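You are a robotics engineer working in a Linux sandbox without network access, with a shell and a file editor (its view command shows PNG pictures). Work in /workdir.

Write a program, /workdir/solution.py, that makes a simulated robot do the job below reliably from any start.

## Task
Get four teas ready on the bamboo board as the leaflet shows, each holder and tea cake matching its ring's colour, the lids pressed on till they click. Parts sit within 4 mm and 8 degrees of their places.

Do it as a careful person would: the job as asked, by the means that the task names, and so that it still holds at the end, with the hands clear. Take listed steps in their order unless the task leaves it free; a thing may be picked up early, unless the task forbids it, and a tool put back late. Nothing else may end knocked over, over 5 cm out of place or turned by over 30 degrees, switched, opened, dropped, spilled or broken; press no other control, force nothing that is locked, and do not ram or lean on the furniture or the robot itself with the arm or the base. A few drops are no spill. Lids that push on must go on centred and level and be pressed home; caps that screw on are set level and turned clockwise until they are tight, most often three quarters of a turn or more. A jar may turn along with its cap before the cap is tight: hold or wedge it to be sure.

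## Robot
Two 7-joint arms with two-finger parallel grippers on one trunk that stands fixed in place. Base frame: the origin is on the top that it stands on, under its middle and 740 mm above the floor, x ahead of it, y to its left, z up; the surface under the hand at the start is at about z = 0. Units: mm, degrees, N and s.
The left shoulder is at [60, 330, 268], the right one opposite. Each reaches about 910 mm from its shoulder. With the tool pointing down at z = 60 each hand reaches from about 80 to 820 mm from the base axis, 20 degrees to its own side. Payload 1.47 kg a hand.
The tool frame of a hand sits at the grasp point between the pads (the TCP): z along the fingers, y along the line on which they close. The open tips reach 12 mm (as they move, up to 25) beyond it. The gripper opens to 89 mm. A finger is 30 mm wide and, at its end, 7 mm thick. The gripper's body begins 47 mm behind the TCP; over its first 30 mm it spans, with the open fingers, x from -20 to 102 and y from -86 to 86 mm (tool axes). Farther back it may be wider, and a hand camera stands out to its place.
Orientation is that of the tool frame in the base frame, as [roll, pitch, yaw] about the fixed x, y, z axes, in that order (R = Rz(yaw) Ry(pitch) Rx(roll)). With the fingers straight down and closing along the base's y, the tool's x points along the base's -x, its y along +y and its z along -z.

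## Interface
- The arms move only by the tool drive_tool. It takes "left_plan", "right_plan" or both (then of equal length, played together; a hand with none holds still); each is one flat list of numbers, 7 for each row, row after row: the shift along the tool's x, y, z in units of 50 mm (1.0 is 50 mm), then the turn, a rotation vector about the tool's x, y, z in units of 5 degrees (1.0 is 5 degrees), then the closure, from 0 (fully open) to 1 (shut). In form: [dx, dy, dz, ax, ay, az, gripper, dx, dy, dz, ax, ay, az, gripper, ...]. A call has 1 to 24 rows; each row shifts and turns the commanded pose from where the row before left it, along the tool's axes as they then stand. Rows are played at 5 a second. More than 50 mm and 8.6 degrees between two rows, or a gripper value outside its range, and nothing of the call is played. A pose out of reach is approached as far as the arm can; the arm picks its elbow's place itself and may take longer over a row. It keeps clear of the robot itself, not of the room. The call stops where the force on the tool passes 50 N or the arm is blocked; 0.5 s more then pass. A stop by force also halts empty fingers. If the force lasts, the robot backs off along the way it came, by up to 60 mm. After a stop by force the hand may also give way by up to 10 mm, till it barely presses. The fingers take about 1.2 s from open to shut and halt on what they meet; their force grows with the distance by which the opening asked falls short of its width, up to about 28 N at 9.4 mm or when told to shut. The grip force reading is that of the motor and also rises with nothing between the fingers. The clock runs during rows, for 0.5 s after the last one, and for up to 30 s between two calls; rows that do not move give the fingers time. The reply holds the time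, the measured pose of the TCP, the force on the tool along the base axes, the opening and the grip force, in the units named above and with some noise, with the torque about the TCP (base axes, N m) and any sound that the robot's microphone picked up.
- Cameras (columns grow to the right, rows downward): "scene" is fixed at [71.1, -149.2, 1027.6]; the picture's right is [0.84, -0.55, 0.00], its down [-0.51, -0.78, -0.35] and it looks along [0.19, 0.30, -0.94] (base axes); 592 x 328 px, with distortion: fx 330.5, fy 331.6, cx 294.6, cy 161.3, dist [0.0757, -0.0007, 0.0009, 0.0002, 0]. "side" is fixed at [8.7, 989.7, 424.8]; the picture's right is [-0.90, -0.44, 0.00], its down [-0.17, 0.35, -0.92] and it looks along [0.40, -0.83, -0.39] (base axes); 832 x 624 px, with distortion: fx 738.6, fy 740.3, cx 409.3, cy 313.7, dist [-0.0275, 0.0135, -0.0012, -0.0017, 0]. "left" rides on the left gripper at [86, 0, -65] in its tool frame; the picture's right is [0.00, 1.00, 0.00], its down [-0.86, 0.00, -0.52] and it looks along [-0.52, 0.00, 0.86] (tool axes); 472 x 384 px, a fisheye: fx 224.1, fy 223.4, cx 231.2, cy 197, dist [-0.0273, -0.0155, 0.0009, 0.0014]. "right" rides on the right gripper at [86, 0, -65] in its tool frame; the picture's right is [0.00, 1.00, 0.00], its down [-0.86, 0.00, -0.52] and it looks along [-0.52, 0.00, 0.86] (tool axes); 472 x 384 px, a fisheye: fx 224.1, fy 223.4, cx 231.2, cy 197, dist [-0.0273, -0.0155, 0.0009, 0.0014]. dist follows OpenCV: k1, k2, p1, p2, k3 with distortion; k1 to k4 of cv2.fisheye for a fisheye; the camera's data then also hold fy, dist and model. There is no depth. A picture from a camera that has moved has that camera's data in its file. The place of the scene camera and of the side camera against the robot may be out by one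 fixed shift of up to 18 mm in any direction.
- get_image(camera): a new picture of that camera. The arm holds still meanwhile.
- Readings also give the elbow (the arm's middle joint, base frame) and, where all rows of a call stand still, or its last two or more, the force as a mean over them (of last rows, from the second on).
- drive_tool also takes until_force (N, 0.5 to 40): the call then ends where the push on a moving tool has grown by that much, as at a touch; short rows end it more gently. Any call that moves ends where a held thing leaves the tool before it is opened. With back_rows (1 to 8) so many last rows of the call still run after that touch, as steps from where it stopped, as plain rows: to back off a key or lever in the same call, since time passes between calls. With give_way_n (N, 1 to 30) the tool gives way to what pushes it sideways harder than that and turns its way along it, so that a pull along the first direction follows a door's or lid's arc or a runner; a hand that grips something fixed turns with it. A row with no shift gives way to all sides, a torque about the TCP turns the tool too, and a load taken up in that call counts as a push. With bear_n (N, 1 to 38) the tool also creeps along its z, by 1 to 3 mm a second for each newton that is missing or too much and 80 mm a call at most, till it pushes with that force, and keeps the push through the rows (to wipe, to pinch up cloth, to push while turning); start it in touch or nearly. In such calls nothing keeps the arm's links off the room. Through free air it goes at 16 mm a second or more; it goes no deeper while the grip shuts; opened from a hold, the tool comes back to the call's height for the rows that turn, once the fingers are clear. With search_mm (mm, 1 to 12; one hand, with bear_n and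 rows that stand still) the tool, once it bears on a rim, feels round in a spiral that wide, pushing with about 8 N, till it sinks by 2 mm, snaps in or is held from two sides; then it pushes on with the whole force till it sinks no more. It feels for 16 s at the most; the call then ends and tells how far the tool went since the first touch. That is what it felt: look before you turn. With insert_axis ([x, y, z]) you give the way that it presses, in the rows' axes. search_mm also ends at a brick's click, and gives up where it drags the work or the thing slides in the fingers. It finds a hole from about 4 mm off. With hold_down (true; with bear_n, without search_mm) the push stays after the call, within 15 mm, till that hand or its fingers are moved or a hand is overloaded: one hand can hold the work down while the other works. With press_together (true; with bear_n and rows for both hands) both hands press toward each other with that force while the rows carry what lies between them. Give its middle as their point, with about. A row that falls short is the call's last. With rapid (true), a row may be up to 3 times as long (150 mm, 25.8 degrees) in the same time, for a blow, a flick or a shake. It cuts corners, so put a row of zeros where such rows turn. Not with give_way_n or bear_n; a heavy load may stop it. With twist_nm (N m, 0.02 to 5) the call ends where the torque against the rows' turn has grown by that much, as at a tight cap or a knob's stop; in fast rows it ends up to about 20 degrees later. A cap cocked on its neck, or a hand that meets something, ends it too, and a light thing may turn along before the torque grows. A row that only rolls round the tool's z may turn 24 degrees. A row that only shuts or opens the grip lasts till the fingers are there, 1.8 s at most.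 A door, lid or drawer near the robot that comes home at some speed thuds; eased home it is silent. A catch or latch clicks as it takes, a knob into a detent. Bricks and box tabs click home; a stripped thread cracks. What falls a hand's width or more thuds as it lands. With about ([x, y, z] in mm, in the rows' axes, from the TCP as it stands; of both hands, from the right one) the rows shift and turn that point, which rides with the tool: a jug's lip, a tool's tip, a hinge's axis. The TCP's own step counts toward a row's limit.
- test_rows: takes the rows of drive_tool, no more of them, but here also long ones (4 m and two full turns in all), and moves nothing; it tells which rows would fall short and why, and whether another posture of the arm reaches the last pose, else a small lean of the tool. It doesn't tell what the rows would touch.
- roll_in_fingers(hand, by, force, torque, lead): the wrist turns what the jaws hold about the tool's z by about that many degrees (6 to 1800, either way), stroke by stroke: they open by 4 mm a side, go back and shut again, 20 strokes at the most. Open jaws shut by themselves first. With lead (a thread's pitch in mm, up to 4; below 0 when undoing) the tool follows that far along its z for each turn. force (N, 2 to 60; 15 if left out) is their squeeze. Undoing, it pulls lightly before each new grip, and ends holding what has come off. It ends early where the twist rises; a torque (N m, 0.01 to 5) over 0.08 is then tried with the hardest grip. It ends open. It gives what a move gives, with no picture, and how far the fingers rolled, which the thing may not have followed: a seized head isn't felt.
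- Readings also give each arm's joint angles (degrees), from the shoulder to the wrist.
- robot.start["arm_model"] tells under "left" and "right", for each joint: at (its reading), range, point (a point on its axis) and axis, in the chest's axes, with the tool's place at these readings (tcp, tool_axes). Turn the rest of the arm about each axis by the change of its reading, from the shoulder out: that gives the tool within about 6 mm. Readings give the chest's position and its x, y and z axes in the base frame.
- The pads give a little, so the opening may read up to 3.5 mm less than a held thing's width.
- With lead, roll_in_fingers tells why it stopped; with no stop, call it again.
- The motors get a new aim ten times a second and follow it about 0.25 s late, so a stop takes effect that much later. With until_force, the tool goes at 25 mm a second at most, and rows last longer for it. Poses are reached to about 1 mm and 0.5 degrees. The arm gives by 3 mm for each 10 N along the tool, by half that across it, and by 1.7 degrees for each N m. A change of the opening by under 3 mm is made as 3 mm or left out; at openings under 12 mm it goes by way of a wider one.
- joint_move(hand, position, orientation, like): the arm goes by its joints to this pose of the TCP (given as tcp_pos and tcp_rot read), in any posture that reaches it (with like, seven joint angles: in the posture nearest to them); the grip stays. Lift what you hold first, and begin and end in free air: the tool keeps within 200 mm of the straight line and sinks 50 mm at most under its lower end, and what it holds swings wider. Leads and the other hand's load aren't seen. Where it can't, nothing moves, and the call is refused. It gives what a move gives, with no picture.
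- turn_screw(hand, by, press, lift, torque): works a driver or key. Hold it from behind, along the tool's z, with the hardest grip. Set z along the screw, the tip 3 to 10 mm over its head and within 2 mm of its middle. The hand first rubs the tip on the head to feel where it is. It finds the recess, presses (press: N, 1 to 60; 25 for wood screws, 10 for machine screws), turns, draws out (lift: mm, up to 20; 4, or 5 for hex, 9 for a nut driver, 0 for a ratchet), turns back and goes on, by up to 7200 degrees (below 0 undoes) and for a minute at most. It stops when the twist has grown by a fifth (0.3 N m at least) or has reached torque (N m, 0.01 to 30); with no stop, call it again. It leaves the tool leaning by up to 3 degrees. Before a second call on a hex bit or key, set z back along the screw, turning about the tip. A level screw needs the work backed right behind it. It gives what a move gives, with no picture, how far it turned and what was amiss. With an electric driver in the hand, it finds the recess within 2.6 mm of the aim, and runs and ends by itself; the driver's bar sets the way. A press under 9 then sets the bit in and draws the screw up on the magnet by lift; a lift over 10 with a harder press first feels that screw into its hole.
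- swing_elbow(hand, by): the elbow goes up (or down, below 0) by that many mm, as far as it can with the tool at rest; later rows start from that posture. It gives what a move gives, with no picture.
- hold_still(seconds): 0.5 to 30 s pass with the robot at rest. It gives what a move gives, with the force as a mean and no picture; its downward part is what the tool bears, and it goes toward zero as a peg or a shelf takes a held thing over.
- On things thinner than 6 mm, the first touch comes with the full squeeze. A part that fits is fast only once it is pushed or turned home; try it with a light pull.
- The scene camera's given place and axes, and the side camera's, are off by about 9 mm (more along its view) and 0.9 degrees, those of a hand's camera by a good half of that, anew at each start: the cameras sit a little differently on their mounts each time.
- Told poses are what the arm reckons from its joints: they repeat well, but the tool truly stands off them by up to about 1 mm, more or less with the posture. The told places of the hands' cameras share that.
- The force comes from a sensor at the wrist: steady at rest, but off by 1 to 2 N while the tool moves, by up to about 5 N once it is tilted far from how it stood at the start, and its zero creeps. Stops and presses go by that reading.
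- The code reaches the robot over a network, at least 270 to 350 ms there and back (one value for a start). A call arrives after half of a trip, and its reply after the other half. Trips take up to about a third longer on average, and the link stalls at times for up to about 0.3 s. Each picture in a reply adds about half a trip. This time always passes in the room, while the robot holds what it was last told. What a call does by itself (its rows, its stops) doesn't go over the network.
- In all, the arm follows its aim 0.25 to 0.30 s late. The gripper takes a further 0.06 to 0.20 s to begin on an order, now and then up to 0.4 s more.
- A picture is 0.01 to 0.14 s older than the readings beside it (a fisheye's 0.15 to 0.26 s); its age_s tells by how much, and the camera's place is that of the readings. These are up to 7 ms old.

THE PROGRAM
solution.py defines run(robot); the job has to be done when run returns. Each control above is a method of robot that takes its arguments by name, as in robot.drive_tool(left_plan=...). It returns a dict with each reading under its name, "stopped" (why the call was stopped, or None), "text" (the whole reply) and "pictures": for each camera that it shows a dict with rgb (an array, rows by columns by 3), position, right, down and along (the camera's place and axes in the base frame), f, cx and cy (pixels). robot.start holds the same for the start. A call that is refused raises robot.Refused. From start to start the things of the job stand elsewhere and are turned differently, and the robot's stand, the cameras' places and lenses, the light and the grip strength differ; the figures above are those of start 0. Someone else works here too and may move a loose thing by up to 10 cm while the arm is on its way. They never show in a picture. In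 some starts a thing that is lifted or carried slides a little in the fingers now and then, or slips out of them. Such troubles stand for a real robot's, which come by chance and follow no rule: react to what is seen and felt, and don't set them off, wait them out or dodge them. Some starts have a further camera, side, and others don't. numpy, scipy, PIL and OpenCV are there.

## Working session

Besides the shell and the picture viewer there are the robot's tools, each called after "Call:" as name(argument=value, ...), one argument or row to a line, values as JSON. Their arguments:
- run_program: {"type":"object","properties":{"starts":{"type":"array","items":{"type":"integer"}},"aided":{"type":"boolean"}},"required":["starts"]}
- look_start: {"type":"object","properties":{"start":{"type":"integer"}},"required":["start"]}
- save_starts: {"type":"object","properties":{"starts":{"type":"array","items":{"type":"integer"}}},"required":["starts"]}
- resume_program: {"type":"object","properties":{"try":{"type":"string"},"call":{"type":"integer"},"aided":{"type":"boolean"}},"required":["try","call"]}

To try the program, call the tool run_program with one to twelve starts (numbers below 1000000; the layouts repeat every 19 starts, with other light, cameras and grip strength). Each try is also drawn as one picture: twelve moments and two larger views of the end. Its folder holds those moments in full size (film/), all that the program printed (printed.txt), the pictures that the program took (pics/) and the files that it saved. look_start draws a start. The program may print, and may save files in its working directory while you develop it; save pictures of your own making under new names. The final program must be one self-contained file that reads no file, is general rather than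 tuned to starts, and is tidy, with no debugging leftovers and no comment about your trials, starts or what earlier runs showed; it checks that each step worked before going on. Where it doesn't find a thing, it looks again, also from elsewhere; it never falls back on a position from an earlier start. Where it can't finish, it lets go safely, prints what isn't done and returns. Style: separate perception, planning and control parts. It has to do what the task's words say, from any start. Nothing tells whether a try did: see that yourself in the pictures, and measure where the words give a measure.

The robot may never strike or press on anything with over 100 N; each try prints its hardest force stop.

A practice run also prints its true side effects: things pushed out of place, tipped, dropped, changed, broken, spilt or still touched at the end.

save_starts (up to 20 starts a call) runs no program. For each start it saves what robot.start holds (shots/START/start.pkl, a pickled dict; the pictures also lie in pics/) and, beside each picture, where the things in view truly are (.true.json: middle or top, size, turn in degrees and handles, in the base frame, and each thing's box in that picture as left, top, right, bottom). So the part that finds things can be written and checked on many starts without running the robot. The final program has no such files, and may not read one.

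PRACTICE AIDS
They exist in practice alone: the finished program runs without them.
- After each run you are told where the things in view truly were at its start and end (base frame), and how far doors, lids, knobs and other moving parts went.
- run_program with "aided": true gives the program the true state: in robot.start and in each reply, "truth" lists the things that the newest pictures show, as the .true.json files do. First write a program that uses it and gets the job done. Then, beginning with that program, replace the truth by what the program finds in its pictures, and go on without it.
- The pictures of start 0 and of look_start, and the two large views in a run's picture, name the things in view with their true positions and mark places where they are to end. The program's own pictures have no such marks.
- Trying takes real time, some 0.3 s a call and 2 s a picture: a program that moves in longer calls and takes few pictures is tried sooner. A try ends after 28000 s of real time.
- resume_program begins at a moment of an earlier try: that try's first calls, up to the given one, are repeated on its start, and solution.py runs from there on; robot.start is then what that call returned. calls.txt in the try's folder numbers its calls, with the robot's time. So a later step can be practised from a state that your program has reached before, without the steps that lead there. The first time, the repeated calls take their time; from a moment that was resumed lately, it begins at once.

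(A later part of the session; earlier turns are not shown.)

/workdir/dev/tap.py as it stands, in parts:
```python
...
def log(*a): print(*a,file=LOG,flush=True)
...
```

```bash
cd /workdir; n=$(grep -n "SLID yellow cup holder" runs/033_start208/log.txt | sed -n 3p | cut -d: -f1); sed -n "$((n-6)),$((n+24))p" runs/033_start208/log.txt | cut -c1-185;  n=$(grep -n "SETBACK in set_down" runs/033_start208/log.txt | head -1 | cut -d: -f1); sed -n "$((n-16)),$((n+36))p" runs/033_start208/log.txt | grep -v "pic " | cut -c1-165
```

```text
      drive left 5  [340.2, 81.1, 67.9] F [0.0, 0.3, 0.0] gap 58.9 11.9 t 407.1  
      drive left 7  [340.1, 81.5, 151.2] F [0.0, 0.1, -0.3] gap 58.9 12.2 t 409.6  
      pic 50 [340.1, 81.5, 151.2] [ 0.4  1.  -0.8]
    hold [ 1.9 -2.3 45.8] yellow holder [339.5  84.2 105.4] turn -98 tilt 3.3 match 0.55 err [-0.9 -1.7 -1.6] tilt 12 dturn -5.1
carry t=409.6
      drive left 4  [344.4, 83.0, 151.4] F [-0.1, 0.0, -0.2] gap 58.9 12.5 t 412.0  
      SLID yellow cup holder [-0.6  0.2  0. ] tilt 9 at [344.0, 73.0, 128.0] t 412.0
      pic 51 [344.4, 83.0, 151.4] [ 0.2  0.7 -0.5]
    hold [ 1.9 -2.3 45.8] yellow holder [341.9  83.1 105.6] turn -93 tilt 0.4 match 0.52 err [-1.6 -1.7 -1.4] tilt 9 dturn -4.9
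    board True [291.4 140.6  18. ] -92.5
      drive left 4  [344.4, 83.0, 151.4] F [-0.1, 0.1, 0.1] gap 58.9 12.1 t 414.6  
      drive left 16 {'until_force': 4} [343.9, 82.4, 72.8] F [-0.2, 0.1, -0.1] gap 58.9 12.1 t 418.7  
      drive left 3  [344.0, 82.5, 72.7] F [-0.2, 0.3, -0.4] gap 58.9 12.1 t 420.1  
      drive left 4  [343.6, 81.7, 72.2] F [-0.1, -0.2, -0.2] gap 58.9 12.1 t 421.8  
      pic 52 [343.6, 81.7, 72.2] [ 0.5  0.9 -0.5]
    hold [ 1.9 -2.3 45.8] yellow holder [341.2  82.2  26.4] turn -92 tilt 0.2 match 0.54 err [-1.3 -1.8 -2.6] tilt 10 dturn -4.5
set_down t=421.8
      drive left 5 {'until_force': 4} [343.5, 81.8, 58.2] F [0.1, 0.4, -0.2] gap 58.9 12.4 t 424.4  
      drive left 7 {'until_force': 3} [343.2, 81.5, 55.6] F [-0.2, 0.0, 0.0] gap 58.9 12.1 t 426.0 stopped in row 4 (left hand): the force on the tool changed by as much as was asked; t
      drive left 3  [343.2, 81.8, 55.5] F [0.0, 0.0, -0.1] gap 78.0 0.0 t 427.8  
      SLID yellow cup holder [-1.  -1.6  1.1] tilt 12 at [341.0, 72.0, 31.0] t 427.8
  seen_in_place holder yellow t=429.9
      pic 53 [340.9, 83.5, 149.8] [ 0.5  0.8 -0.4]
    board True [291.3 140.8  18. ] -92.5
    refit True yellow holder [339.8  80.4   8. ] turn -92 tilt 0.0 match 0.59 err [-1.  -3.6 -2. ] tilt 12 dturn -3.4
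    placed yellow holder [339.8  80.4   8. ] turn -92 tilt 0.0 match 0.59 err [-1.  -3.6 -2. ] tilt 12 dturn -3.4 off ring [-1.  -2.1]
correct holder yellow t=432.2
      drive right 1  [227.2, -228.1, 152.6] F [0.5, 0.0, -0.2] gap 78.0 0.0 t 445.4  
      pic 54 [227.2, -228.1, 152.6] [-0.5  0.  -0.3]
    plan right red holder [ 228.8 -228.3    4. ] turn -77 tilt 0.0 match 0.95 err [ 0.9  0.1 -0. ] tilt 0 dturn -1.7 red turn 80 lean 0 -> 64
take t=445.4
      drive right 7  [432.9, -61.0, 182.4] F [0.3, 0.0, -0.4] gap 6.4 27.3 t 544.1  
    hold [ 0.  15.8 81.9] white cup [453.  -85.  105.1] turn 0 tilt 0.2 match 0.89 err [ 0.  -0.9  1. ] tilt 1
carry t=544.1
      drive right 11  [293.7, 62.6, 182.1] F [0.1, -0.2, -0.4] gap 6.4 27.0 t 547.7  
    hold [ 0.  15.8 81.9] white cup [320.7  47.  104.8] turn 20 tilt 0.1 match 0.89 err [0.7 0.1 1.7] tilt 1
    board True [292.2 140.5  18. ] -92.4
    refit True yellow holder [341.9  78.9   8. ] turn -88 tilt 0.0 match 0.56 err [ 1.1 -5.1 -2. ] tilt 12 dturn 0.6
      drive right 5  [314.8, 96.4, 182.0] F [0.3, -0.2, -0.4] gap 6.4 27.1 t 550.7  
      drive right 10 {'until_force': 4} [315.1, 96.2, 135.4] F [0.3, 0.1, -0.3] gap 6.4 27.0 t 553.5  
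      drive right 3  [315.2, 96.3, 135.8] F [0.3, 0.1, -0.5] gap 6.4 27.4 t 555.0  
    hold [ 0.  15.8 81.9] white cup [342.2  80.6  58.5] turn 20 tilt 0.1 match 0.92 err [ 1.2 -0.3  1.4] tilt 1
set_down t=555.0
      drive right 14 {'until_force': 4} [315.2, 96.7, 102.9] F [0.3, 0.0, -0.5] gap 6.4 27.7 t 559.1 stopped in row 14 (right hand): the force on the tool changed by
   SETBACK in set_down the white cup does not go in
recover t=559.1
      drive right 3  [315.2, 96.8, 103.1] F [0.2, 0.0, -0.5] gap 6.4 27.4 t 560.6  
      drive right 5  [314.8, 96.6, 117.0] F [0.2, 0.0, -0.5] gap 6.4 26.5 t 562.4  
      drive right 10  [314.7, 97.2, 209.9] F [0.5, 0.1, -0.4] gap 6.4 27.2 t 565.6  
carry t=565.6
      drive right 5  [294.5, 61.7, 181.5] F [0.4, 0.1, -0.3] gap 6.4 26.8 t 567.5  
    hold [ 0.  15.8 81.9] white cup [321.4  46.4 104.1] turn 20 tilt 0.1 match 0.92 err [ 0.4 -0.7  1. ] tilt 1
    board True [292.3 140.5  18. ] -92.4
    refit True yellow holder [341.   81.7   8. ] turn -88 tilt 0.0 match 0.95 err [ 1.2 -0.3 -0. ] tilt 0 dturn 0.8
      drive right 5  [313.8, 98.0, 181.9] F [0.2, -0.1, -0.5] gap 6.4 27.0 t 570.4  
      drive right 10 {'until_force': 4} [314.2, 97.9, 134.9] F [0.2, 0.0, -0.3] gap 6.4 27.3 t 573.2  
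      drive right 3  [314.2, 98.0, 135.2] F [0.2, 0.0, -0.3] gap 6.4 26.7 t 574.7  
    hold [ 0.  15.8 81.9] white cup [341.2  82.8  57.8] turn 20 tilt 0.2 match 0.92 err [ 1.2 -0.3  1.7] tilt 1
set_down t=574.7
      drive right 14 {'until_force': 4} [313.8, 98.5, 93.8] F [0.4, 0.0, -0.2] gap 6.4 27.1 t 578.9  
      drive right 7 {'until_force': 3} [313.6, 99.1, 91.1] F [0.2, 0.1, 0.1] gap 6.4 26.6 t 580.8 stopped in row 5 (right hand): the force on the tool changed by as 
      drive right 3  [313.6, 99.1, 91.1] F [0.3, 0.1, -0.4] gap 24.1 0.0 t 582.6  
  seen_in_place cup yellow t=584.8
    board True [292.4 140.5  18. ] -92.4
    refit True white cup [340.1  84.   12. ] turn 20 tilt 0.0 match 0.92 err [ 1.1 -0.  -0.1] tilt 0
    placed white cup [340.1  84.   12. ] turn 20 tilt 0.0 match 0.92 err [ 1.1 -0.  -0.1] tilt 0 off ring [-1.9  1.6]
correct cup yellow t=587.2
      drive right 1  [378.9, -650.2, 262.1] F [0.2, 0.2, -0.4] gap 24.1 0.1 t 595.7  
    plan left white cup [338.8  83.4  12. ] turn 20 tilt 0.0 match 0.99 err [-0.2 -0.6 -0.1] tilt 0 yellow turn -10 lean 0 -> -40
take t=600.5
  descend t=600.5
      drive left 6 {'until_force': 4} [342.8, 115.8, 120.3] F [-0.3, 0.0, -0.1] gap 23.5 0.1 t 604.7  
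      drive left 3  [342.8, 115.8, 120.4] F [-0.1, 0.0, 0.1] gap 23.5 0.1 t 606.1  
      drive left 4  [343.6, 114.9, 121.4] F [-0.1, 0.2, 0.2] gap 23.5 0.2 t 607.8  
    close white cup [338.4  83.9  12. ] turn 20 tilt 0.0 match 0.94 err [-0.6 -0.1 -0.1] tilt 0
      drive left 7 {'until_force': 4} [343.1, 114.4, 88.5] F [-0.2, -0.2, 0.0] gap 23.5 0.0 t 610.7  
```

```bash
cd /workdir; cat > dev/t37.py <<'EOF'
import re,glob,numpy as np,collections
M=collections.defaultdict(list); H=collections.defaultdict(list)
for f in sorted(glob.glob('runs/02[3-9]_*/log.txt')+glob.glob('runs/03[0-9]_*/log.txt')):
    for l in open(f):
        m=re.match(r'\s+(placed|refit \w+|hold \[.*?\]) \w+ (\w+) \[.*?\] turn \S+ tilt (\S+) match (\S+)(?: err \[(.*?)\] tilt (\d+))?',l)
        if m and m[6] is not None:
            (H if m[1].startswith('hold') else M)[m[2]].append((float(m[4]),int(m[6]),float(m[3]),f[5:-8],m[1][:7]))
for name,D in(('placed/refit',M),('held',H)):
    for k,v in D.items():
        ok=np.array([e[0] for e in v if e[1]<3 and e[4]!='refit F']); print(name,k,len(ok),'match pct 0/1/5/25/50',np.percentile(ok,[0,1,5,25,50]).round(2))
        if name!='held': print('    tilted:',[(e[0],e[1],e[3]) for e in v if e[1]>=3 and e[0]>0][:12])
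        else: print('    tilt missed by >=4:',[(e[0],e[1],e[2],e[3]) for e in v if abs(e[1]-e[2])>=4][:16])
EOF
python3 dev/t37.py; diff dev/src_before_askew/f_job.py dev/src_run027/f_job.py | head -50
```

```text
placed/refit holder 557 match pct 0/1/5/25/50 [0.62 0.69 0.76 0.83 0.9 ]
    tilted: [(0.51, 12, '033_start208'), (0.51, 12, '033_start208'), (0.59, 12, '033_start208'), (0.59, 12, '033_start208'), (0.56, 12, '033_start208')]
placed/refit cup 898 match pct 0/1/5/25/50 [0.59 0.65 0.71 0.83 0.91]
    tilted: []
placed/refit cake 422 match pct 0/1/5/25/50 [0.67 0.67 0.72 0.83 0.92]
    tilted: []
placed/refit lid 538 match pct 0/1/5/25/50 [0.68 0.74 0.76 0.81 0.94]
    tilted: []
held holder 587 match pct 0/1/5/25/50 [0.45 0.49 0.54 0.6  0.66]
    tilt missed by >=4: [(0.52, 7, 0.6, '033_start208'), (0.46, 8, 0.3, '033_start208'), (0.55, 12, 3.3, '033_start208'), (0.52, 9, 0.4, '033_start208'), (0.54, 10, 0.2, '033_start208'), (0.64, 7, 0.1, '033_start211'), (0.58, 7, 2.7, '033_start211'), (0.62, 6, 0.1, '033_start211')]
held cup 603 match pct 0/1/5/25/50 [0.46 0.53 0.59 0.7  0.79]
    tilt missed by >=4: []
held cake 534 match pct 0/1/5/25/50 [0.52 0.64 0.71 0.85 0.92]
    tilt missed by >=4: []
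held lid 335 match pct 0/1/5/25/50 [0.46 0.48 0.55 0.64 0.73]
    tilt missed by >=4: [(0.77, 0, 6.4, '025_start29'), (0.73, 6, 0.2, '025_start29'), (0.8, 6, 0.1, '025_start32'), (0.71, 0, 5.9, '025_start33'), (0.69, 6, 0.1, '025_start33'), (0.64, 0, 6.2, '025_start34'), (0.63, 6, 0.1, '025_start34'), (0.66, 0, 8.2, '025_start34'), (0.58, 8, 0.2, '025_start34'), (0.66, 8, 0.2, '025_start34'), (0.6, 5, 0.4, '025_start34'), (0.69, 5, 0.4, '025_start34'), (0.74, 1, 7.5, '025_start34'), (0.72, 7, 0.2, '025_start34'), (0.75, 0, 5.8, '025_start36'), (0.76, 6, 0.3, '025_start36')]
```

```bash
cd /workdir && ls && wc -l src/*.py && cat src/a_head.py
```

```text
dev
pics
runs
shots
solution.py
src
start0
summ.py
summ2.py
  246 src/a_head.py
  714 src/b_perception.py
  364 src/d_planning.py
  159 src/e_control.py
  507 src/f_job.py
 1990 total
"""Gets four teas ready on the bamboo board, in the order of the leaflet.

Holders go into the rings of their colour with the handles to the right, cups into the holders,
tea cakes into the cups, and the lids are pressed on till they click.

The file has five parts: what is known of the things, perception, planning, control, and the job.
Units are mm, degrees and N; positions are in the base frame unless said otherwise.
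"""
from collections import Counter
from dataclasses import dataclass, field, replace
from itertools import islice, product

import cv2
import numpy as np
from scipy.ndimage import gaussian_filter1d, map_coordinates, maximum_filter
from scipy.spatial.transform import Rotation

UP = np.array([0.0, 0.0, 1.0])


def wrap(angle, period=360.0):
    return (angle + period / 2) % period - period / 2


def heading(angle):
    """Level unit vector(s) at the given azimuth(s)."""
    a = np.radians(angle)
    return np.stack([np.cos(a), np.sin(a), np.zeros_like(a)], -1)


def azimuth(v):
    return float(np.degrees(np.arctan2(v[1], v[0])))


def unit(v):
    return v / np.maximum(np.linalg.norm(v, axis=-1, keepdims=True), 1e-9)


def turned(vector):
    """Rotation matrix of a rotation vector in degrees."""
    return Rotation.from_rotvec(vector, degrees=True).as_matrix()


def rotation_vector(matrix):
    return Rotation.from_matrix(matrix).as_rotvec(degrees=True)


def apart(a, b):
    """Level distance between two points."""
    return float(np.hypot(a[0] - b[0], a[1] - b[1]))


def at_height(point, z):
    return np.array([point[0], point[1], z], float)


# =================================================================================================
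# The things: parts, board and gripper
# =================================================================================================

STEPS = ('holder', 'cup', 'cake', 'lid')
COLOURED = ('holder', 'cake')       # cups and lids are white
RESTS_ON = {'cup': 'holder', 'cake': 'cup', 'lid': 'cup'}
ALLOWED_SHIFT, ALLOWED_TURN = 4.0, 8.0
# Share of the allowed error up to which a placed part is left as it is.
GOOD_FIT = {'holder': 0.6, 'cup': 0.6, 'cake': 0.4, 'lid': 0.55}

# Outline of each kind of part as (height, radius), from its underside up.
PROFILE = {
    'holder': np.array([(0, 25.0), (36, 30.3), (41, 31.3), (42, 30.8)]),
    'cup': np.array([(0, 21.9), (71.3, 31.8), (71.7, 33.8), (72.7, 34.3), (73.8, 33.6)]),
    'cake': np.array([(0, 12.2), (9, 13.2), (13, 11.9), (16.2, 9.2), (18.5, 6.0), (19.6, 1.0)]),
    'lid': np.array([(0, 36.0), (5.4, 36.0), (8, 26.5), (18.5, 25.0)]),
    'lid without skirt': np.array([(4.9, 36.0), (5.4, 36.0), (8, 26.5), (18.5, 25.0)]),
}
RIM = {'holder': (41.5, 28.8, 31.2), 'cup': (73.2, 31.6, 34.2)}     # height, inner and outer radius
# Middle line of a holder's handle: out at the top, round a bend and back.
HANDLE = np.array([(34, 0, 38.7), (39, 0, 38.4),
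                   *[(43.9 + 7 * np.sin(a), 0, 27.8 + 10.4 * np.cos(a))
                     for a in np.linspace(0, np.pi, 13)], (39, 0, 17.4), (34, 0, 17.4)])
HANDLE_RADIUS = 2.9

TABLE_Z, TRAY_Z, BOARD_Z = 0.0, 4.0, 18.0
BOARD_HALF = np.array([125.0, 105.0])
RING_AT = {'green': (-56, 52), 'yellow': (56, 52), 'red': (-56, -52), 'blue': (56, -52)}
RING_RADII = (31.0, 38.75)
PEDESTALS = ((60, 330), (60, -330))
LEAFLET_X, LEAFLET_SLOPE = 505.0, 0.5   # the leaflet stands behind this line and leans back
SEAT_Z = {'holder': 8.0, 'cup': 12.0, 'cake': 18.0, 'lid': 82.0}    # undersides, when in place
CUP_PLAY = 3.7      # how far a cup can shift from the middle of its ring, its holder with it


@dataclass(eq=False)
class Part:
    kind: str
    colour: str
    base: np.ndarray                                    # middle of its underside
    frame: np.ndarray = field(default_factory=lambda: np.eye(3))    # z: its axis, x: its handle
    match: float = 0.0      # share of its outline that the picture bore out
    seen_from: np.ndarray = None    # place of the camera that took that picture
    handle_seen: bool = False       # whether that picture told the turn of a holder
    fallen: bool = False            # whether it may lie any way up
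    capsized: bool = False          # whether its top was out of a hand's reach when it was taken

    @property
    def height(self):
        return PROFILE[self.kind][-1, 0]

    @property
    def radius(self):
        return PROFILE[self.kind][:, 1].max()

    @property
    def tilt(self):
        return float(np.degrees(np.arccos(np.clip(self.frame[2, 2], -1, 1))))

    @property
    def turn(self):
        return azimuth(self.frame[:, 0])

    @property
    def feature(self):
        """What it stands out by in a picture."""
        return 'matt ' * (self.kind == 'cake') + self.colour

    @property
    def middle(self):
        return self.on_axis(self.height / 2)

    @property
    def lowest(self):
        heights, radii = PROFILE[self.kind].T
        tilt = np.radians(self.tilt)
        return self.base[2] + np.min(heights * np.cos(tilt) - radii * np.sin(tilt))

    @property
    def seen_over(self):
        return np.linalg.norm(self.base - self.seen_from)

    def __str__(self):
        return f'{self.colour} {self.kind}'

    def on_axis(self, height):
        return self.base + height * self.frame[:, 2]

    def at_level(self, z):
        """The part moved along the line on which it was seen, till it stands at that height."""
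        sight = self.on_axis(0.8 * self.height) - self.seen_from
        return replace(self, base=self.base + (z - self.base[2]) * sight / sight[2])

    def tipped(self, rotation):
        """The part turned about its middle by a rotation vector."""
        frame = turned(rotation) @ self.frame
        return replace(self, base=self.middle - self.height / 2 * frame[:, 2], frame=frame)

    def lying(self, middle, axis):
        """The part with its middle there and its axis along that unit vector."""
        across = unit(np.cross((0.6, 0.8, 0), axis))
        frame = np.column_stack([across, np.cross(axis, across), axis])
        return replace(self, base=middle - self.height / 2 * axis, frame=frame)

    def to_world(self, points):
        return self.base + points @ self.frame.T

    def to_local(self, points):
        return (points - self.base) @ self.frame

    def contains(self, points):
        local = self.to_local(points)
        heights, radii = PROFILE[self.kind].T
        wall = np.interp(local[..., 2], heights, radii, left=0, right=0)
        return np.hypot(local[..., 0], local[..., 1]) < wall


@dataclass
class Board:
    centre: np.ndarray      # on its top
    turn: float             # azimuth of its long side, from the green ring to the yellow one

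    def ring(self, colour):
        x, y = RING_AT[colour]
        return self.centre + x * heading(self.turn) + y * heading(self.turn + 90)

    def covers(self, points, margin=0.0):
        sides = heading(np.array([self.turn, self.turn + 90]))
        return (np.abs((points - self.centre) @ sides.T) < BOARD_HALF + margin).all(-1)


OPEN = 89.0     # the gripper's widest
UPRIGHT = np.diag([1.0, -1.0, -1.0])    # fingers down, the camera toward +x


@dataclass
class Pose:
    """Of a tool frame. Its turn is the azimuth of the camera's side, its lean a level rotation."""
    position: np.ndarray
    axes: np.ndarray

    @classmethod
    def of(cls, position, turn, lean=(0, 0, 0)):
        return cls(np.array(position, float), turned(turn * UP) @ turned(lean) @ UPRIGHT)

    @property
    def turn(self):
        *_, z, w = Rotation.from_matrix(self.axes @ UPRIGHT).as_quat()
        return wrap(2 * np.degrees(np.arctan2(z, w)))

    @property
    def lean(self):
        return rotation_vector(turned(-self.turn * UP) @ self.axes @ UPRIGHT)

    def shifted(self, shift):
        return Pose(self.position + shift, self.axes)

    def at_height(self, z):
        return Pose(at_height(self.position, z), self.axes)

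    def hold_of(self, part):
        """The part as it lies in the tool frame."""
        return replace(part, base=(part.base - self.position) @ self.axes,
                       frame=self.axes.T @ part.frame)

    def carrying(self, hold):
        """Where a part is that lies so in the tool frame."""
        return replace(hold, base=self.position + self.axes @ hold.base,
                       frame=self.axes @ hold.frame)


def tip_reach(gap):
    """How far the finger tips stand beyond the TCP: they swing on links as they close."""
    return np.sqrt(55.0 ** 2 - (gap / 2 - 9.0) ** 2) - 30.0


def gripper_boxes(gap):
    """Fingers, links and body as (low corner, high corner) in the tool frame."""
    tip, y = tip_reach(gap), gap / 2
    side = [((-15.5, y, tip - 45), (15.5, y + 7.5, tip)),
            ((-9, y, tip - 45), (9, y + 13, tip - 12)),
            ((-18, y, tip - 58), (18, y + 19, tip - 37)),
            ((-18, y, -80), (18, y + 42, tip - 50))]
    mirrored = [((a[0], -b[1], a[2]), (b[0], -a[1], b[2])) for a, b in side]
    return np.array(side + mirrored + [((-24, -56, -120), (24, 56, -44))], float)


CAMERA_AT = np.array([86.5, 0.0, -64.5])
CAMERA_AND_WRIST = np.array([((20, -20, -100), (108, 20, -50)), ((-45, -45, -260), (45, 45, -120))])
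```

```bash
cd /workdir && sed -n 1,420p src/b_perception.py
```

```text
# =================================================================================================
# Perception
# =================================================================================================

# Each colour stands out in one weighted sum of red, green and blue.
COLOUR_WEIGHTS = {'red': (0.9, -1.6, 0.7), 'green': (-1.0, 1.6, -0.6), 'blue': (-0.3, -0.7, 1.0),
                  'yellow': (-0.7, 1.8, -1.1)}
# Hue (direction of log(R/G), log(G/B)) with its spread, and the least saturation.
COLOUR_HUE = {'red': (0, 28, 0.35), 'green': (145, 30, 0.3), 'blue': (232, 30, 0.35),
              'yellow': (84, 13, 0.55)}
WHITE_SATURATION = 0.27
DAYLIGHT_CAST = np.array([-0.05, -0.07])
LEAST_EDGE = 0.035      # least change of a feature per pixel that counts as an edge
GOOD_MATCH = 0.55       # share of its outline that the picture has to bear out for a part to count
# Circles by which a part that stands on a tray is told, as (height, radius, weight).
TELLING_CIRCLES = {'cup': [(77, 34.5, 0.6), (77, 30.5, -0.4), (4, 22, 0.8)],
                   'holder': [(45.5, 31.2, 1)], 'lid': [(10, 36, 1)], 'cake': [(13, 13.2, 1)]}
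LYING_HEIGHT = {'holder': 24, 'cup': 30, 'cake': 12, 'lid': 10}    # of a fallen part's middle
SEARCH_RANGE = 300.0    # round the point under the camera
FIELD_OF_VIEW = 60.0    # from the optical axis


class View:
    """A hand camera's picture, with the pose of the camera and of the gripper that carries it."""

    def __init__(self, picture, tool, gap, correction):
        self.focal = np.array([picture['f'], picture['fy']])
        self.middle = np.array([picture['cx'], picture['cy']])
        self.distortion = np.array(picture['dist'])
        self.told_eye = tool.position + tool.axes @ CAMERA_AT
        self.told_axes = Rotation.from_matrix(
            np.array([picture['right'], picture['down'], picture['along']]).T).as_matrix()
        self.tool, self.boxes = tool, gripper_boxes(gap)
        self.correct(correction)

        rgb = cv2.GaussianBlur(picture['rgb'].astype(np.float32), (0, 0), 0.6)
        logs = np.log(cv2.GaussianBlur(rgb, (0, 0), 0.5) + 6)
        rgb /= cv2.GaussianBlur(rgb.mean(2), (0, 0), 10)[..., None] + 10
        self.chroma = -np.diff(logs) - np.float32(DAYLIGHT_CAST)
        self.features = {'white': rgb.min(2), 'bright': rgb.max(2)}
        for colour, weights in COLOUR_WEIGHTS.items():
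            self.features[colour] = rgb @ np.float32(weights)
            self.features[f'matt {colour}'] = logs @ np.float32(weights)

    def correct(self, correction):
        """Applies the camera's error of mounting: a shift and a turn in its own axes."""
        self.eye = self.told_eye + self.told_axes @ correction[:3]
        self.axes = self.told_axes @ turned(correction[3:])

    def project(self, points):
        """Pixels of points, and whether the picture holds them."""
        local = (points - self.eye) @ self.axes
        off_axis = np.maximum(np.hypot(local[..., 0], local[..., 1]), 1e-9)
        angle = np.arctan2(off_axis, local[..., 2])
        bent = angle * np.polyval([*self.distortion[::-1], 1], angle ** 2)
        pixels = local[..., :2] * (bent / off_axis)[..., None] * self.focal + self.middle
        size = np.array(self.chroma.shape[1::-1])
        inside = ((pixels > 3) & (pixels < size - 4)).all(-1) & (np.degrees(angle) < FIELD_OF_VIEW)
        return pixels, inside

    def sample(self, image, points):
        pixels = np.moveaxis(self.project(points)[0], -1, 0)[::-1]
        return map_coordinates(image, pixels, order=1, mode='nearest')

    def pixel_size(self, points):
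        return np.linalg.norm(points - self.eye, axis=-1) / self.focal[0]

    def shows(self, points, others=()):
        """Which points are in the picture and hidden neither by the gripper nor by other parts."""
        shown = self.project(points)[1]
        start = (self.eye - self.tool.position) @ self.tool.axes
        rays = (points - self.eye) @ self.tool.axes + 1e-9
        for low, high in self.boxes:
            a, b = (low - start) / rays, (high - start) / rays
            enter, leave = np.minimum(a, b).max(-1), np.maximum(a, b).min(-1)
            shown &= ~((enter < leave) & (enter < 1) & (leave > 0))
        for part in others:
            sight, length = unit(points - self.eye), np.linalg.norm(points - self.eye, axis=-1)
            nearest = sight @ (part.middle - self.eye)
            along = np.minimum(nearest[..., None] + np.arange(-50, 51, 2), length[..., None] - 2)
            shown &= ~part.contains(self.eye + along[..., None] * sight[..., None, :]).any(-1)
        return shown

    def has_colour(self, colour, points):
        x, y = (self.sample(self.chroma[..., i], points) for i in range(2))
        if colour == 'white':
            return np.hypot(x, y) < WHITE_SATURATION
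        hue, spread, least = COLOUR_HUE[colour]
        off_hue = wrap(np.degrees(np.arctan2(y, x)) - hue)
        return (np.hypot(x, y) > least) & (np.abs(off_hue) < spread)

    def edge_offsets(self, feature, points, normals, reach):
        """Where, within reach along each normal, the feature falls most steeply; nan if nowhere."""
        pixel = self.pixel_size(points)
        half = int(np.ceil(max(reach / np.median(pixel), 2.0) / 0.5)) + 3
        steps = 0.5 * np.arange(-half, half + 1) * pixel[:, None]
        across = points[:, None] + steps[..., None] * normals[:, None]
        profile = self.sample(self.features[feature], across)
        fall = -gaussian_filter1d(profile, 1.2, axis=1, order=1, mode='nearest') / 0.5
        before, here, after = fall[:, 2:-4], fall[:, 3:-3], fall[:, 4:-2]
        nearness = 1 - 0.5 * np.linspace(-1, 1, here.shape[1]) ** 2
        peaks = np.where((here >= before) & (here > after), here, 0)
        rows, best = np.arange(len(points)), (peaks * nearness).argmax(1)
        before, here, after = before[rows, best], here[rows, best], after[rows, best]
        fraction = 0.5 * (before - after) / np.minimum(before - 2 * here + after, -1e-9)
        offsets = steps[rows, best + 3] + fraction * 0.5 * pixel
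        return np.where(peaks[rows, best] > LEAST_EDGE, offsets, np.nan)


def robust_step(jacobian, offsets, scale, spread, drift):
    """Change of the unknowns that best explains the offsets, heeding few of those that misfit.

    Each unknown is drawn back to its first value, from which it has drifted, as its spread tells.
    """
    found = np.isfinite(offsets)
    jacobian, offsets = jacobian[found], offsets[found]
    stiffness = 1 / np.square(spread)
    step, weights = np.zeros(len(spread)), np.ones(len(offsets))
    for width in (4, 2, 1, 1, 1):
        weighted = jacobian.T * weights / scale ** 2
        step = np.linalg.solve(weighted @ jacobian + np.diag(stiffness),
                               weighted @ offsets - stiffness * drift)
        weights = 1 / (1 + ((offsets - jacobian @ step) / (width * scale)) ** 2) ** 2
    return step


def close_share(view, points, offsets):
    """Share of the points that have an edge right at them."""
    return float(np.mean(np.abs(offsets) < 0.5 + 0.7 * view.pixel_size(points)))


def in_work_area(points):
    x, y = points[..., 0], points[..., 1]
    return (x > -20) & (x < LEAFLET_X) & (np.abs(y) < 680) & (np.hypot(x, y) > 70)


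def circle_seeds(view, colours, circles, count, matt=False):
    """For each colour, the likeliest places of a thing that shows these level circles.

    A circle is (height, radius, weight); with a weight over 0 the colour falls outward across it.
    """
    cell, span = 2.0, min(1.4 * view.eye[2], SEARCH_RANGE) + 40
    ticks = np.arange(-span, span, cell)
    grid = np.stack(np.meshgrid(ticks, ticks, 0, indexing='ij'), -1)[:, :, 0]
    grid += at_height(view.eye, 0)
    ticks = cell * np.arange(-22, 23)
    spokes = np.stack(np.meshgrid(ticks, ticks, indexing='ij'), -1)
    scores = dict.fromkeys(colours, 0.0)
    for z, radius, weight in circles:
        shown = cv2.resize(np.uint8(view.shows(grid[::3, ::3] + z * UP)), grid.shape[:2])
        pixels = np.float32(view.project(grid + z * UP)[0])
        band = np.exp(-0.5 * ((np.linalg.norm(spokes, axis=-1) - radius) / 1.5) ** 2)
        kernel = -weight * unit(spokes) * (band / band.sum())[..., None]
        for colour in colours:
            flat = cv2.remap(view.features['matt ' * matt + colour], pixels, None, cv2.INTER_LINEAR)
            slope = np.stack(np.gradient(cv2.GaussianBlur(flat, (0, 0), 0.8)), -1)
            slope *= (shown / np.sqrt((slope ** 2).sum(-1) + 0.04 ** 2))[..., None]
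            for i in range(2):
                scores[colour] += cv2.filter2D(slope[..., i], -1, kernel[..., i],
                                               borderType=cv2.BORDER_CONSTANT)
    seeds = []
    for colour, score in scores.items():
        peaks = (score == maximum_filter(score, 7)) & (score > 0.2) & in_work_area(grid)
        seeds += [(colour, seed) for seed in grid[peaks][np.argsort(-score[peaks])[:count]]]
    return seeds


# ---- the board, and the hand cameras' mounting --------------------------------------------------

def ring_edges(view, board, reach, others=()):
    """Points on the rings' edges, their normals across the line of sight, and the offsets seen."""
    spokes = heading(np.arange(0, 360, 6.0))
    found = [(np.zeros((0, 3)), np.zeros((0, 3)), np.zeros(0))]
    for colour in RING_AT:
        for radius, outward in zip(RING_RADII, (-1, 1)):
            points = board.ring(colour) + radius * spokes
            normals = unit(np.cross(points - view.eye, np.cross(spokes, UP))) * outward
            normals *= np.sign((normals * spokes).sum(1) * outward)[:, None]
            shown = view.shows(points, others) & view.shows(points + 2 * normals, others)
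            if shown.any():
                points, normals = points[shown], normals[shown]
                found.append((points, normals, view.edge_offsets(colour, points, normals, reach)))
    return [np.concatenate(column) for column in zip(*found)]


def board_jacobian(board, points, normals):
    swing = np.radians(np.cross(UP, points - board.centre))
    return np.column_stack([normals[:, :2], (normals * swing).sum(1)])


def fit_board(view, board, others=(), reaches=(4, 2, 1.2), least=0.5):
    """The board's pose near a guess, or None if the picture does not bear it out."""
    for reach in reaches:
        points, normals, offsets = ring_edges(view, board, reach, others)
        if len(points) < 50:
            return None
        step = robust_step(board_jacobian(board, points, normals), offsets, reach / 4,
                           (10, 10, 5), 0)
        board = Board(board.centre + [step[0], step[1], 0], board.turn + step[2])
    points, _, offsets = ring_edges(view, board, 1.2, others)
    return board if close_share(view, points, offsets) >= least else None


def find_board(view, others=(), least=0.5):
    """Searches the whole picture for rings that lie as those of the board do."""
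    seeds = circle_seeds(view, RING_AT, [(BOARD_Z, RING_RADII[1], 1)], 3)
    guesses = []
    for first, a in seeds:
        for second, b in seeds:
            link = np.subtract(RING_AT[second], RING_AT[first])
            if first < second and abs(apart(a, b) - np.linalg.norm(link)) < 9:
                board = Board(np.zeros(3), wrap(azimuth(b - a) - azimuth(link)))
                middle = (a + b - board.ring(first) - board.ring(second)) / 2
                board.centre = at_height(middle, BOARD_Z)
                rings = {colour for colour, seed in seeds if apart(seed, board.ring(colour)) < 12}
                guesses.append((len(rings), board))
    for _, guess in sorted(guesses, key=lambda entry: -entry[0])[:5]:
        board = fit_board(view, guess, others, (6, 4, 2, 1.2), least)
        if board:
            return board
    return None


def calibrate(views, board):
    """The hand camera's error of mounting and the board's pose, from views of the empty board.

    Gives None for both if the views do not agree.
    """
    correction = np.zeros(6)
    boards = [fit_board(view, board, reaches=(14, 10, 6, 4, 3), least=0) for view in views]
    if None in boards:
        return None, None
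    for reach in (4, 3, 2, 1.5, 1.2, 1.2):
        rows, misfits = [], []
        for view, own in zip(views, boards):
            points, normals, offsets = ring_edges(view, own, reach)
            on_board = board.centre + (points - own.centre) @ turned((board.turn - own.turn) * UP).T
            swing = np.radians(np.cross(points - view.eye, normals))
            rows.append(np.hstack([-normals @ view.told_axes, -swing @ view.told_axes,
                                   board_jacobian(board, on_board, normals)]))
            misfits.append(offsets - (normals * (on_board - points)).sum(1))
        step = robust_step(np.vstack(rows), np.concatenate(misfits), reach / 3,
                           (3, 3, 6, 0.2, 0.2, 0.2, 50, 50, 50), np.r_[correction, 0, 0, 0])
        correction = correction + step[:6]
        board = Board(board.centre + [step[6], step[7], 0], board.turn + step[8])
        boards = [board] * len(views)
        for view in views:
            view.correct(correction)
    for view in views:
        points, _, offsets = ring_edges(view, board, 1.2)
        if close_share(view, points, offsets) < 0.6:
            return None, None
    return correction, board


# ---- the parts ----------------------------------------------------------------------------------

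def outline(part, eye):
    """Points of a part's outline as seen from the eye, with outward normals across the sight."""
    local_eye = part.to_local(eye)
    distance, facing = max(np.hypot(*local_eye[:2]), 1e-6), azimuth(local_eye)
    profile = PROFILE[part.kind]
    points, tangents = [], []
    spokes = heading(np.arange(0, 360, 5.0))
    for z, radius in profile:
        points.append(radius * spokes + z * UP)
        tangents.append(np.cross(UP, spokes))
    for (z0, r0), (z1, r1) in zip(profile, profile[1:]):
        grazing = (r0 + (r1 - r0) / (z1 - z0) * (local_eye[2] - z0)) / distance
        if abs(grazing) < 1 and z1 - z0 > 3:
            for spoke in heading(facing + np.degrees(np.arccos(grazing)) * np.array([-1, 1])):
                low, high = r0 * spoke + z0 * UP, r1 * spoke + z1 * UP
                points.append(np.linspace(low, high, int((z1 - z0) / 2.5) + 2)[1:-1])
                tangents.append(np.tile(high - low, (len(points[-1]), 1)))
    points = part.to_world(np.vstack(points))
    normals = unit(np.cross(points - eye, part.to_world(np.vstack(tangents)) - part.base))
    normals *= np.sign((normals * (points - part.middle)).sum(1))[:, None]
    free = beside_body(part, eye, points + 0.25 * normals)
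    return points[free], normals[free]


def beside_body(part, eye, points):
    """Which points are seen neither in front of the part's body nor behind it."""
    along_sight = np.arange(-90, 90, 1.0)[:, None] * unit(points - eye)[:, None]
    return ~part.contains(points[:, None] + along_sight).any(1)


def handle_outline(part, eye):
    line = part.to_world(HANDLE)
    across = unit(np.cross(line - eye, np.gradient(line, axis=0)))
    normals = np.vstack([across, -across])
    points = np.vstack([line, line]) + HANDLE_RADIUS * normals
    passing = np.cross(line - eye, unit(points + 0.7 * normals - eye)[:, None])
    free = np.linalg.norm(passing, axis=-1).min(1) > HANDLE_RADIUS
    free &= beside_body(part, eye, points + normals)
    return points[free], normals[free]


def contours(part, eye):
    """Lines across which a feature falls, as (feature, points, normals).

    Of a holder that is not close by only the rim counts: its glossy wall mirrors the table. The
    skirt of a lid that lies on the table is mostly in shadow, so its edge is left out.
    """
    def rim(radius, outward):
        spokes = heading(np.arange(0, 360, 5.0))
        points = part.to_world(radius * spokes + RIM[part.kind][0] * UP)
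        normals = unit(np.cross(points - eye, part.to_world(np.cross(UP, spokes)) - part.base))
        return points, normals * outward * np.sign((normals @ part.frame * spokes).sum(1))[:, None]

    close = np.linalg.norm(part.base - eye) < 165
    if part.kind == 'holder' and not close and not part.fallen:
        lines = [(part.colour, *rim(RIM['holder'][2], 1))]
    elif part.kind == 'lid' and part.base[2] < 30 and not part.fallen:
        points, normals = outline(replace(part, kind='lid without skirt'), eye)
        plain = normals[:, 2] > (-0.25 if close else -1)
        lines = [('white', points[plain], normals[plain])]
    else:
        lines = [(part.feature, *outline(part, eye))]
    if part.kind in RIM and part.to_local(eye)[2] > part.height + 20 * part.fallen:
        lines.append(('bright', *rim(RIM[part.kind][1], -1)))
    return lines


def part_edges(view, part, reach, others):
    """The part's edges in view, as ring_edges gives them, and the share of them that is in view."""
    lines = contours(part, view.eye)
    found = [(np.zeros((0, 3)), np.zeros((0, 3)), np.zeros(0))]
    for feature, points, normals in lines:
        shown = view.shows(points + normals, others) & view.shows(points - normals, others)
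        if shown.any():
            points, normals = points[shown], normals[shown]
            found.append((points, normals, view.edge_offsets(feature, points, normals, reach)))
    points, normals, offsets = [np.concatenate(column) for column in zip(*found)]
    return points, normals, offsets, len(points) / sum(len(line[1]) for line in lines)


def match_of(view, part, others, least_shown):
    """Share of the part's outline that the picture bears out; 0 if it shows too little of it."""
    points, _, offsets, shown = part_edges(view, part, 1.5, others)
    inside = points + 5 * unit(part.on_axis(0.6 * part.height) - points)
    if shown < least_shown or view.has_colour(part.colour, inside).mean() <= 0.25:
        return 0.0
    return close_share(view, points, offsets)


def fit_part(views, guess, others=(), reaches=(5, 3, 1.5), shifts=None, turns=(), least_shown=0.3):
    """Moves a guess onto the edges in the pictures; its match tells how well they bear it out.

    shifts and turns list the ways in which it may move, each a vector as long as is likely.
    """
    shifts = np.array([(10, 0, 0), (0, 10, 0)] if shifts is None else shifts, float)
    turns = np.array(turns, float).reshape(-1, 3)
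    part = replace(guess, match=0.0, seen_from=views[-1].eye)
    drift = np.zeros(len(shifts) + len(turns))
    for reach in reaches:
        *edges, shown = zip(*(part_edges(view, part, reach, others) for view in views))
        if max(shown) < least_shown:
            return part
        points, normals, offsets = map(np.concatenate, edges)
        pivot = part.on_axis(0.8 * part.height)
        swing = np.radians(np.cross(points - pivot, normals))
        step = robust_step(np.hstack([normals @ shifts.T, swing @ turns.T]), offsets,
                           max(reach / 4, 0.4), np.ones(len(drift)), drift)
        drift += step
        rotation = turned(step[len(shifts):] @ turns)
        part.base = pivot + rotation @ (part.base - pivot) + step[:len(shifts)] @ shifts
        part.frame = rotation @ part.frame
    part.match = np.mean([match_of(view, part, others, least_shown) for view in views])
    return part


def with_turn(view, part, others=(), within=180):
    """The part, turned about its axis so that a holder's handle lies as in the picture."""
    if part.kind != 'holder':
        return part
    angles = np.arange(-within, within, 2.0)
    spin = Rotation.from_rotvec(angles[:, None] * UP, degrees=True).as_matrix()
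    points = part.to_world(np.einsum('aij,pj->api', spin, HANDLE[::2]))
    sideways = (heading(angles + 90) @ part.frame.T)[:, None]

    def colour(offset):
        return view.sample(view.features[part.colour], points + offset * sideways)

    contrast = np.minimum(colour(-1) - colour(-7), colour(1) - colour(7))
    score = (np.clip(contrast, -0.2, 1.0) * view.shows(points, [part, *others])).sum(1)
    seen = replace(part, frame=part.frame @ spin[gaussian_filter1d(score, 1, mode='wrap').argmax()])
    for reach in (4, 2.5, 1.5):
        points, normals = handle_outline(seen, view.eye)
        shown = view.shows(points, others)
        if shown.sum() < 6:
            return replace(part, handle_seen=False)
        points, normals = points[shown], normals[shown]
        offsets = view.edge_offsets(part.colour, points, normals, reach)
        swing = np.radians(np.cross(points - seen.base, normals)) @ seen.frame[:, 2:]
        seen.frame = seen.frame @ turned(robust_step(swing, offsets, reach / 4, [5], 0) * UP)
    seen.handle_seen = close_share(view, points, offsets) >= 0.5
    return seen if seen.handle_seen else replace(part, handle_seen=False)


def level_under(view, part, board):
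    """Height of what a part stands on: its seat, the board, a grey tray or the wooden table."""
    if board.covers(part.base):
        sunk = min(apart(part.base, board.ring(colour)) for colour in RING_AT) < 9
        return SEAT_Z[part.kind] if sunk else BOARD_Z
    around = at_height(part.base, TRAY_Z) + (part.radius + 5) * heading(np.arange(0, 360, 10.0))
    around = around[view.shows(around, [part])]
    warmth = view.sample(view.chroma.sum(2), around)
    return TABLE_Z if np.sum(warmth > 0.35) > 0.7 * len(around) else TRAY_Z


def fit_standing(view, guess, board, others):
    """An upright part near the guess, at the level of what it stands on."""
    part = fit_part([view], guess, others)
    if part.match > 0.3:
        level = level_under(view, part, board)
        if level != part.base[2]:
            part = fit_part([view], part.at_level(level), others)
```

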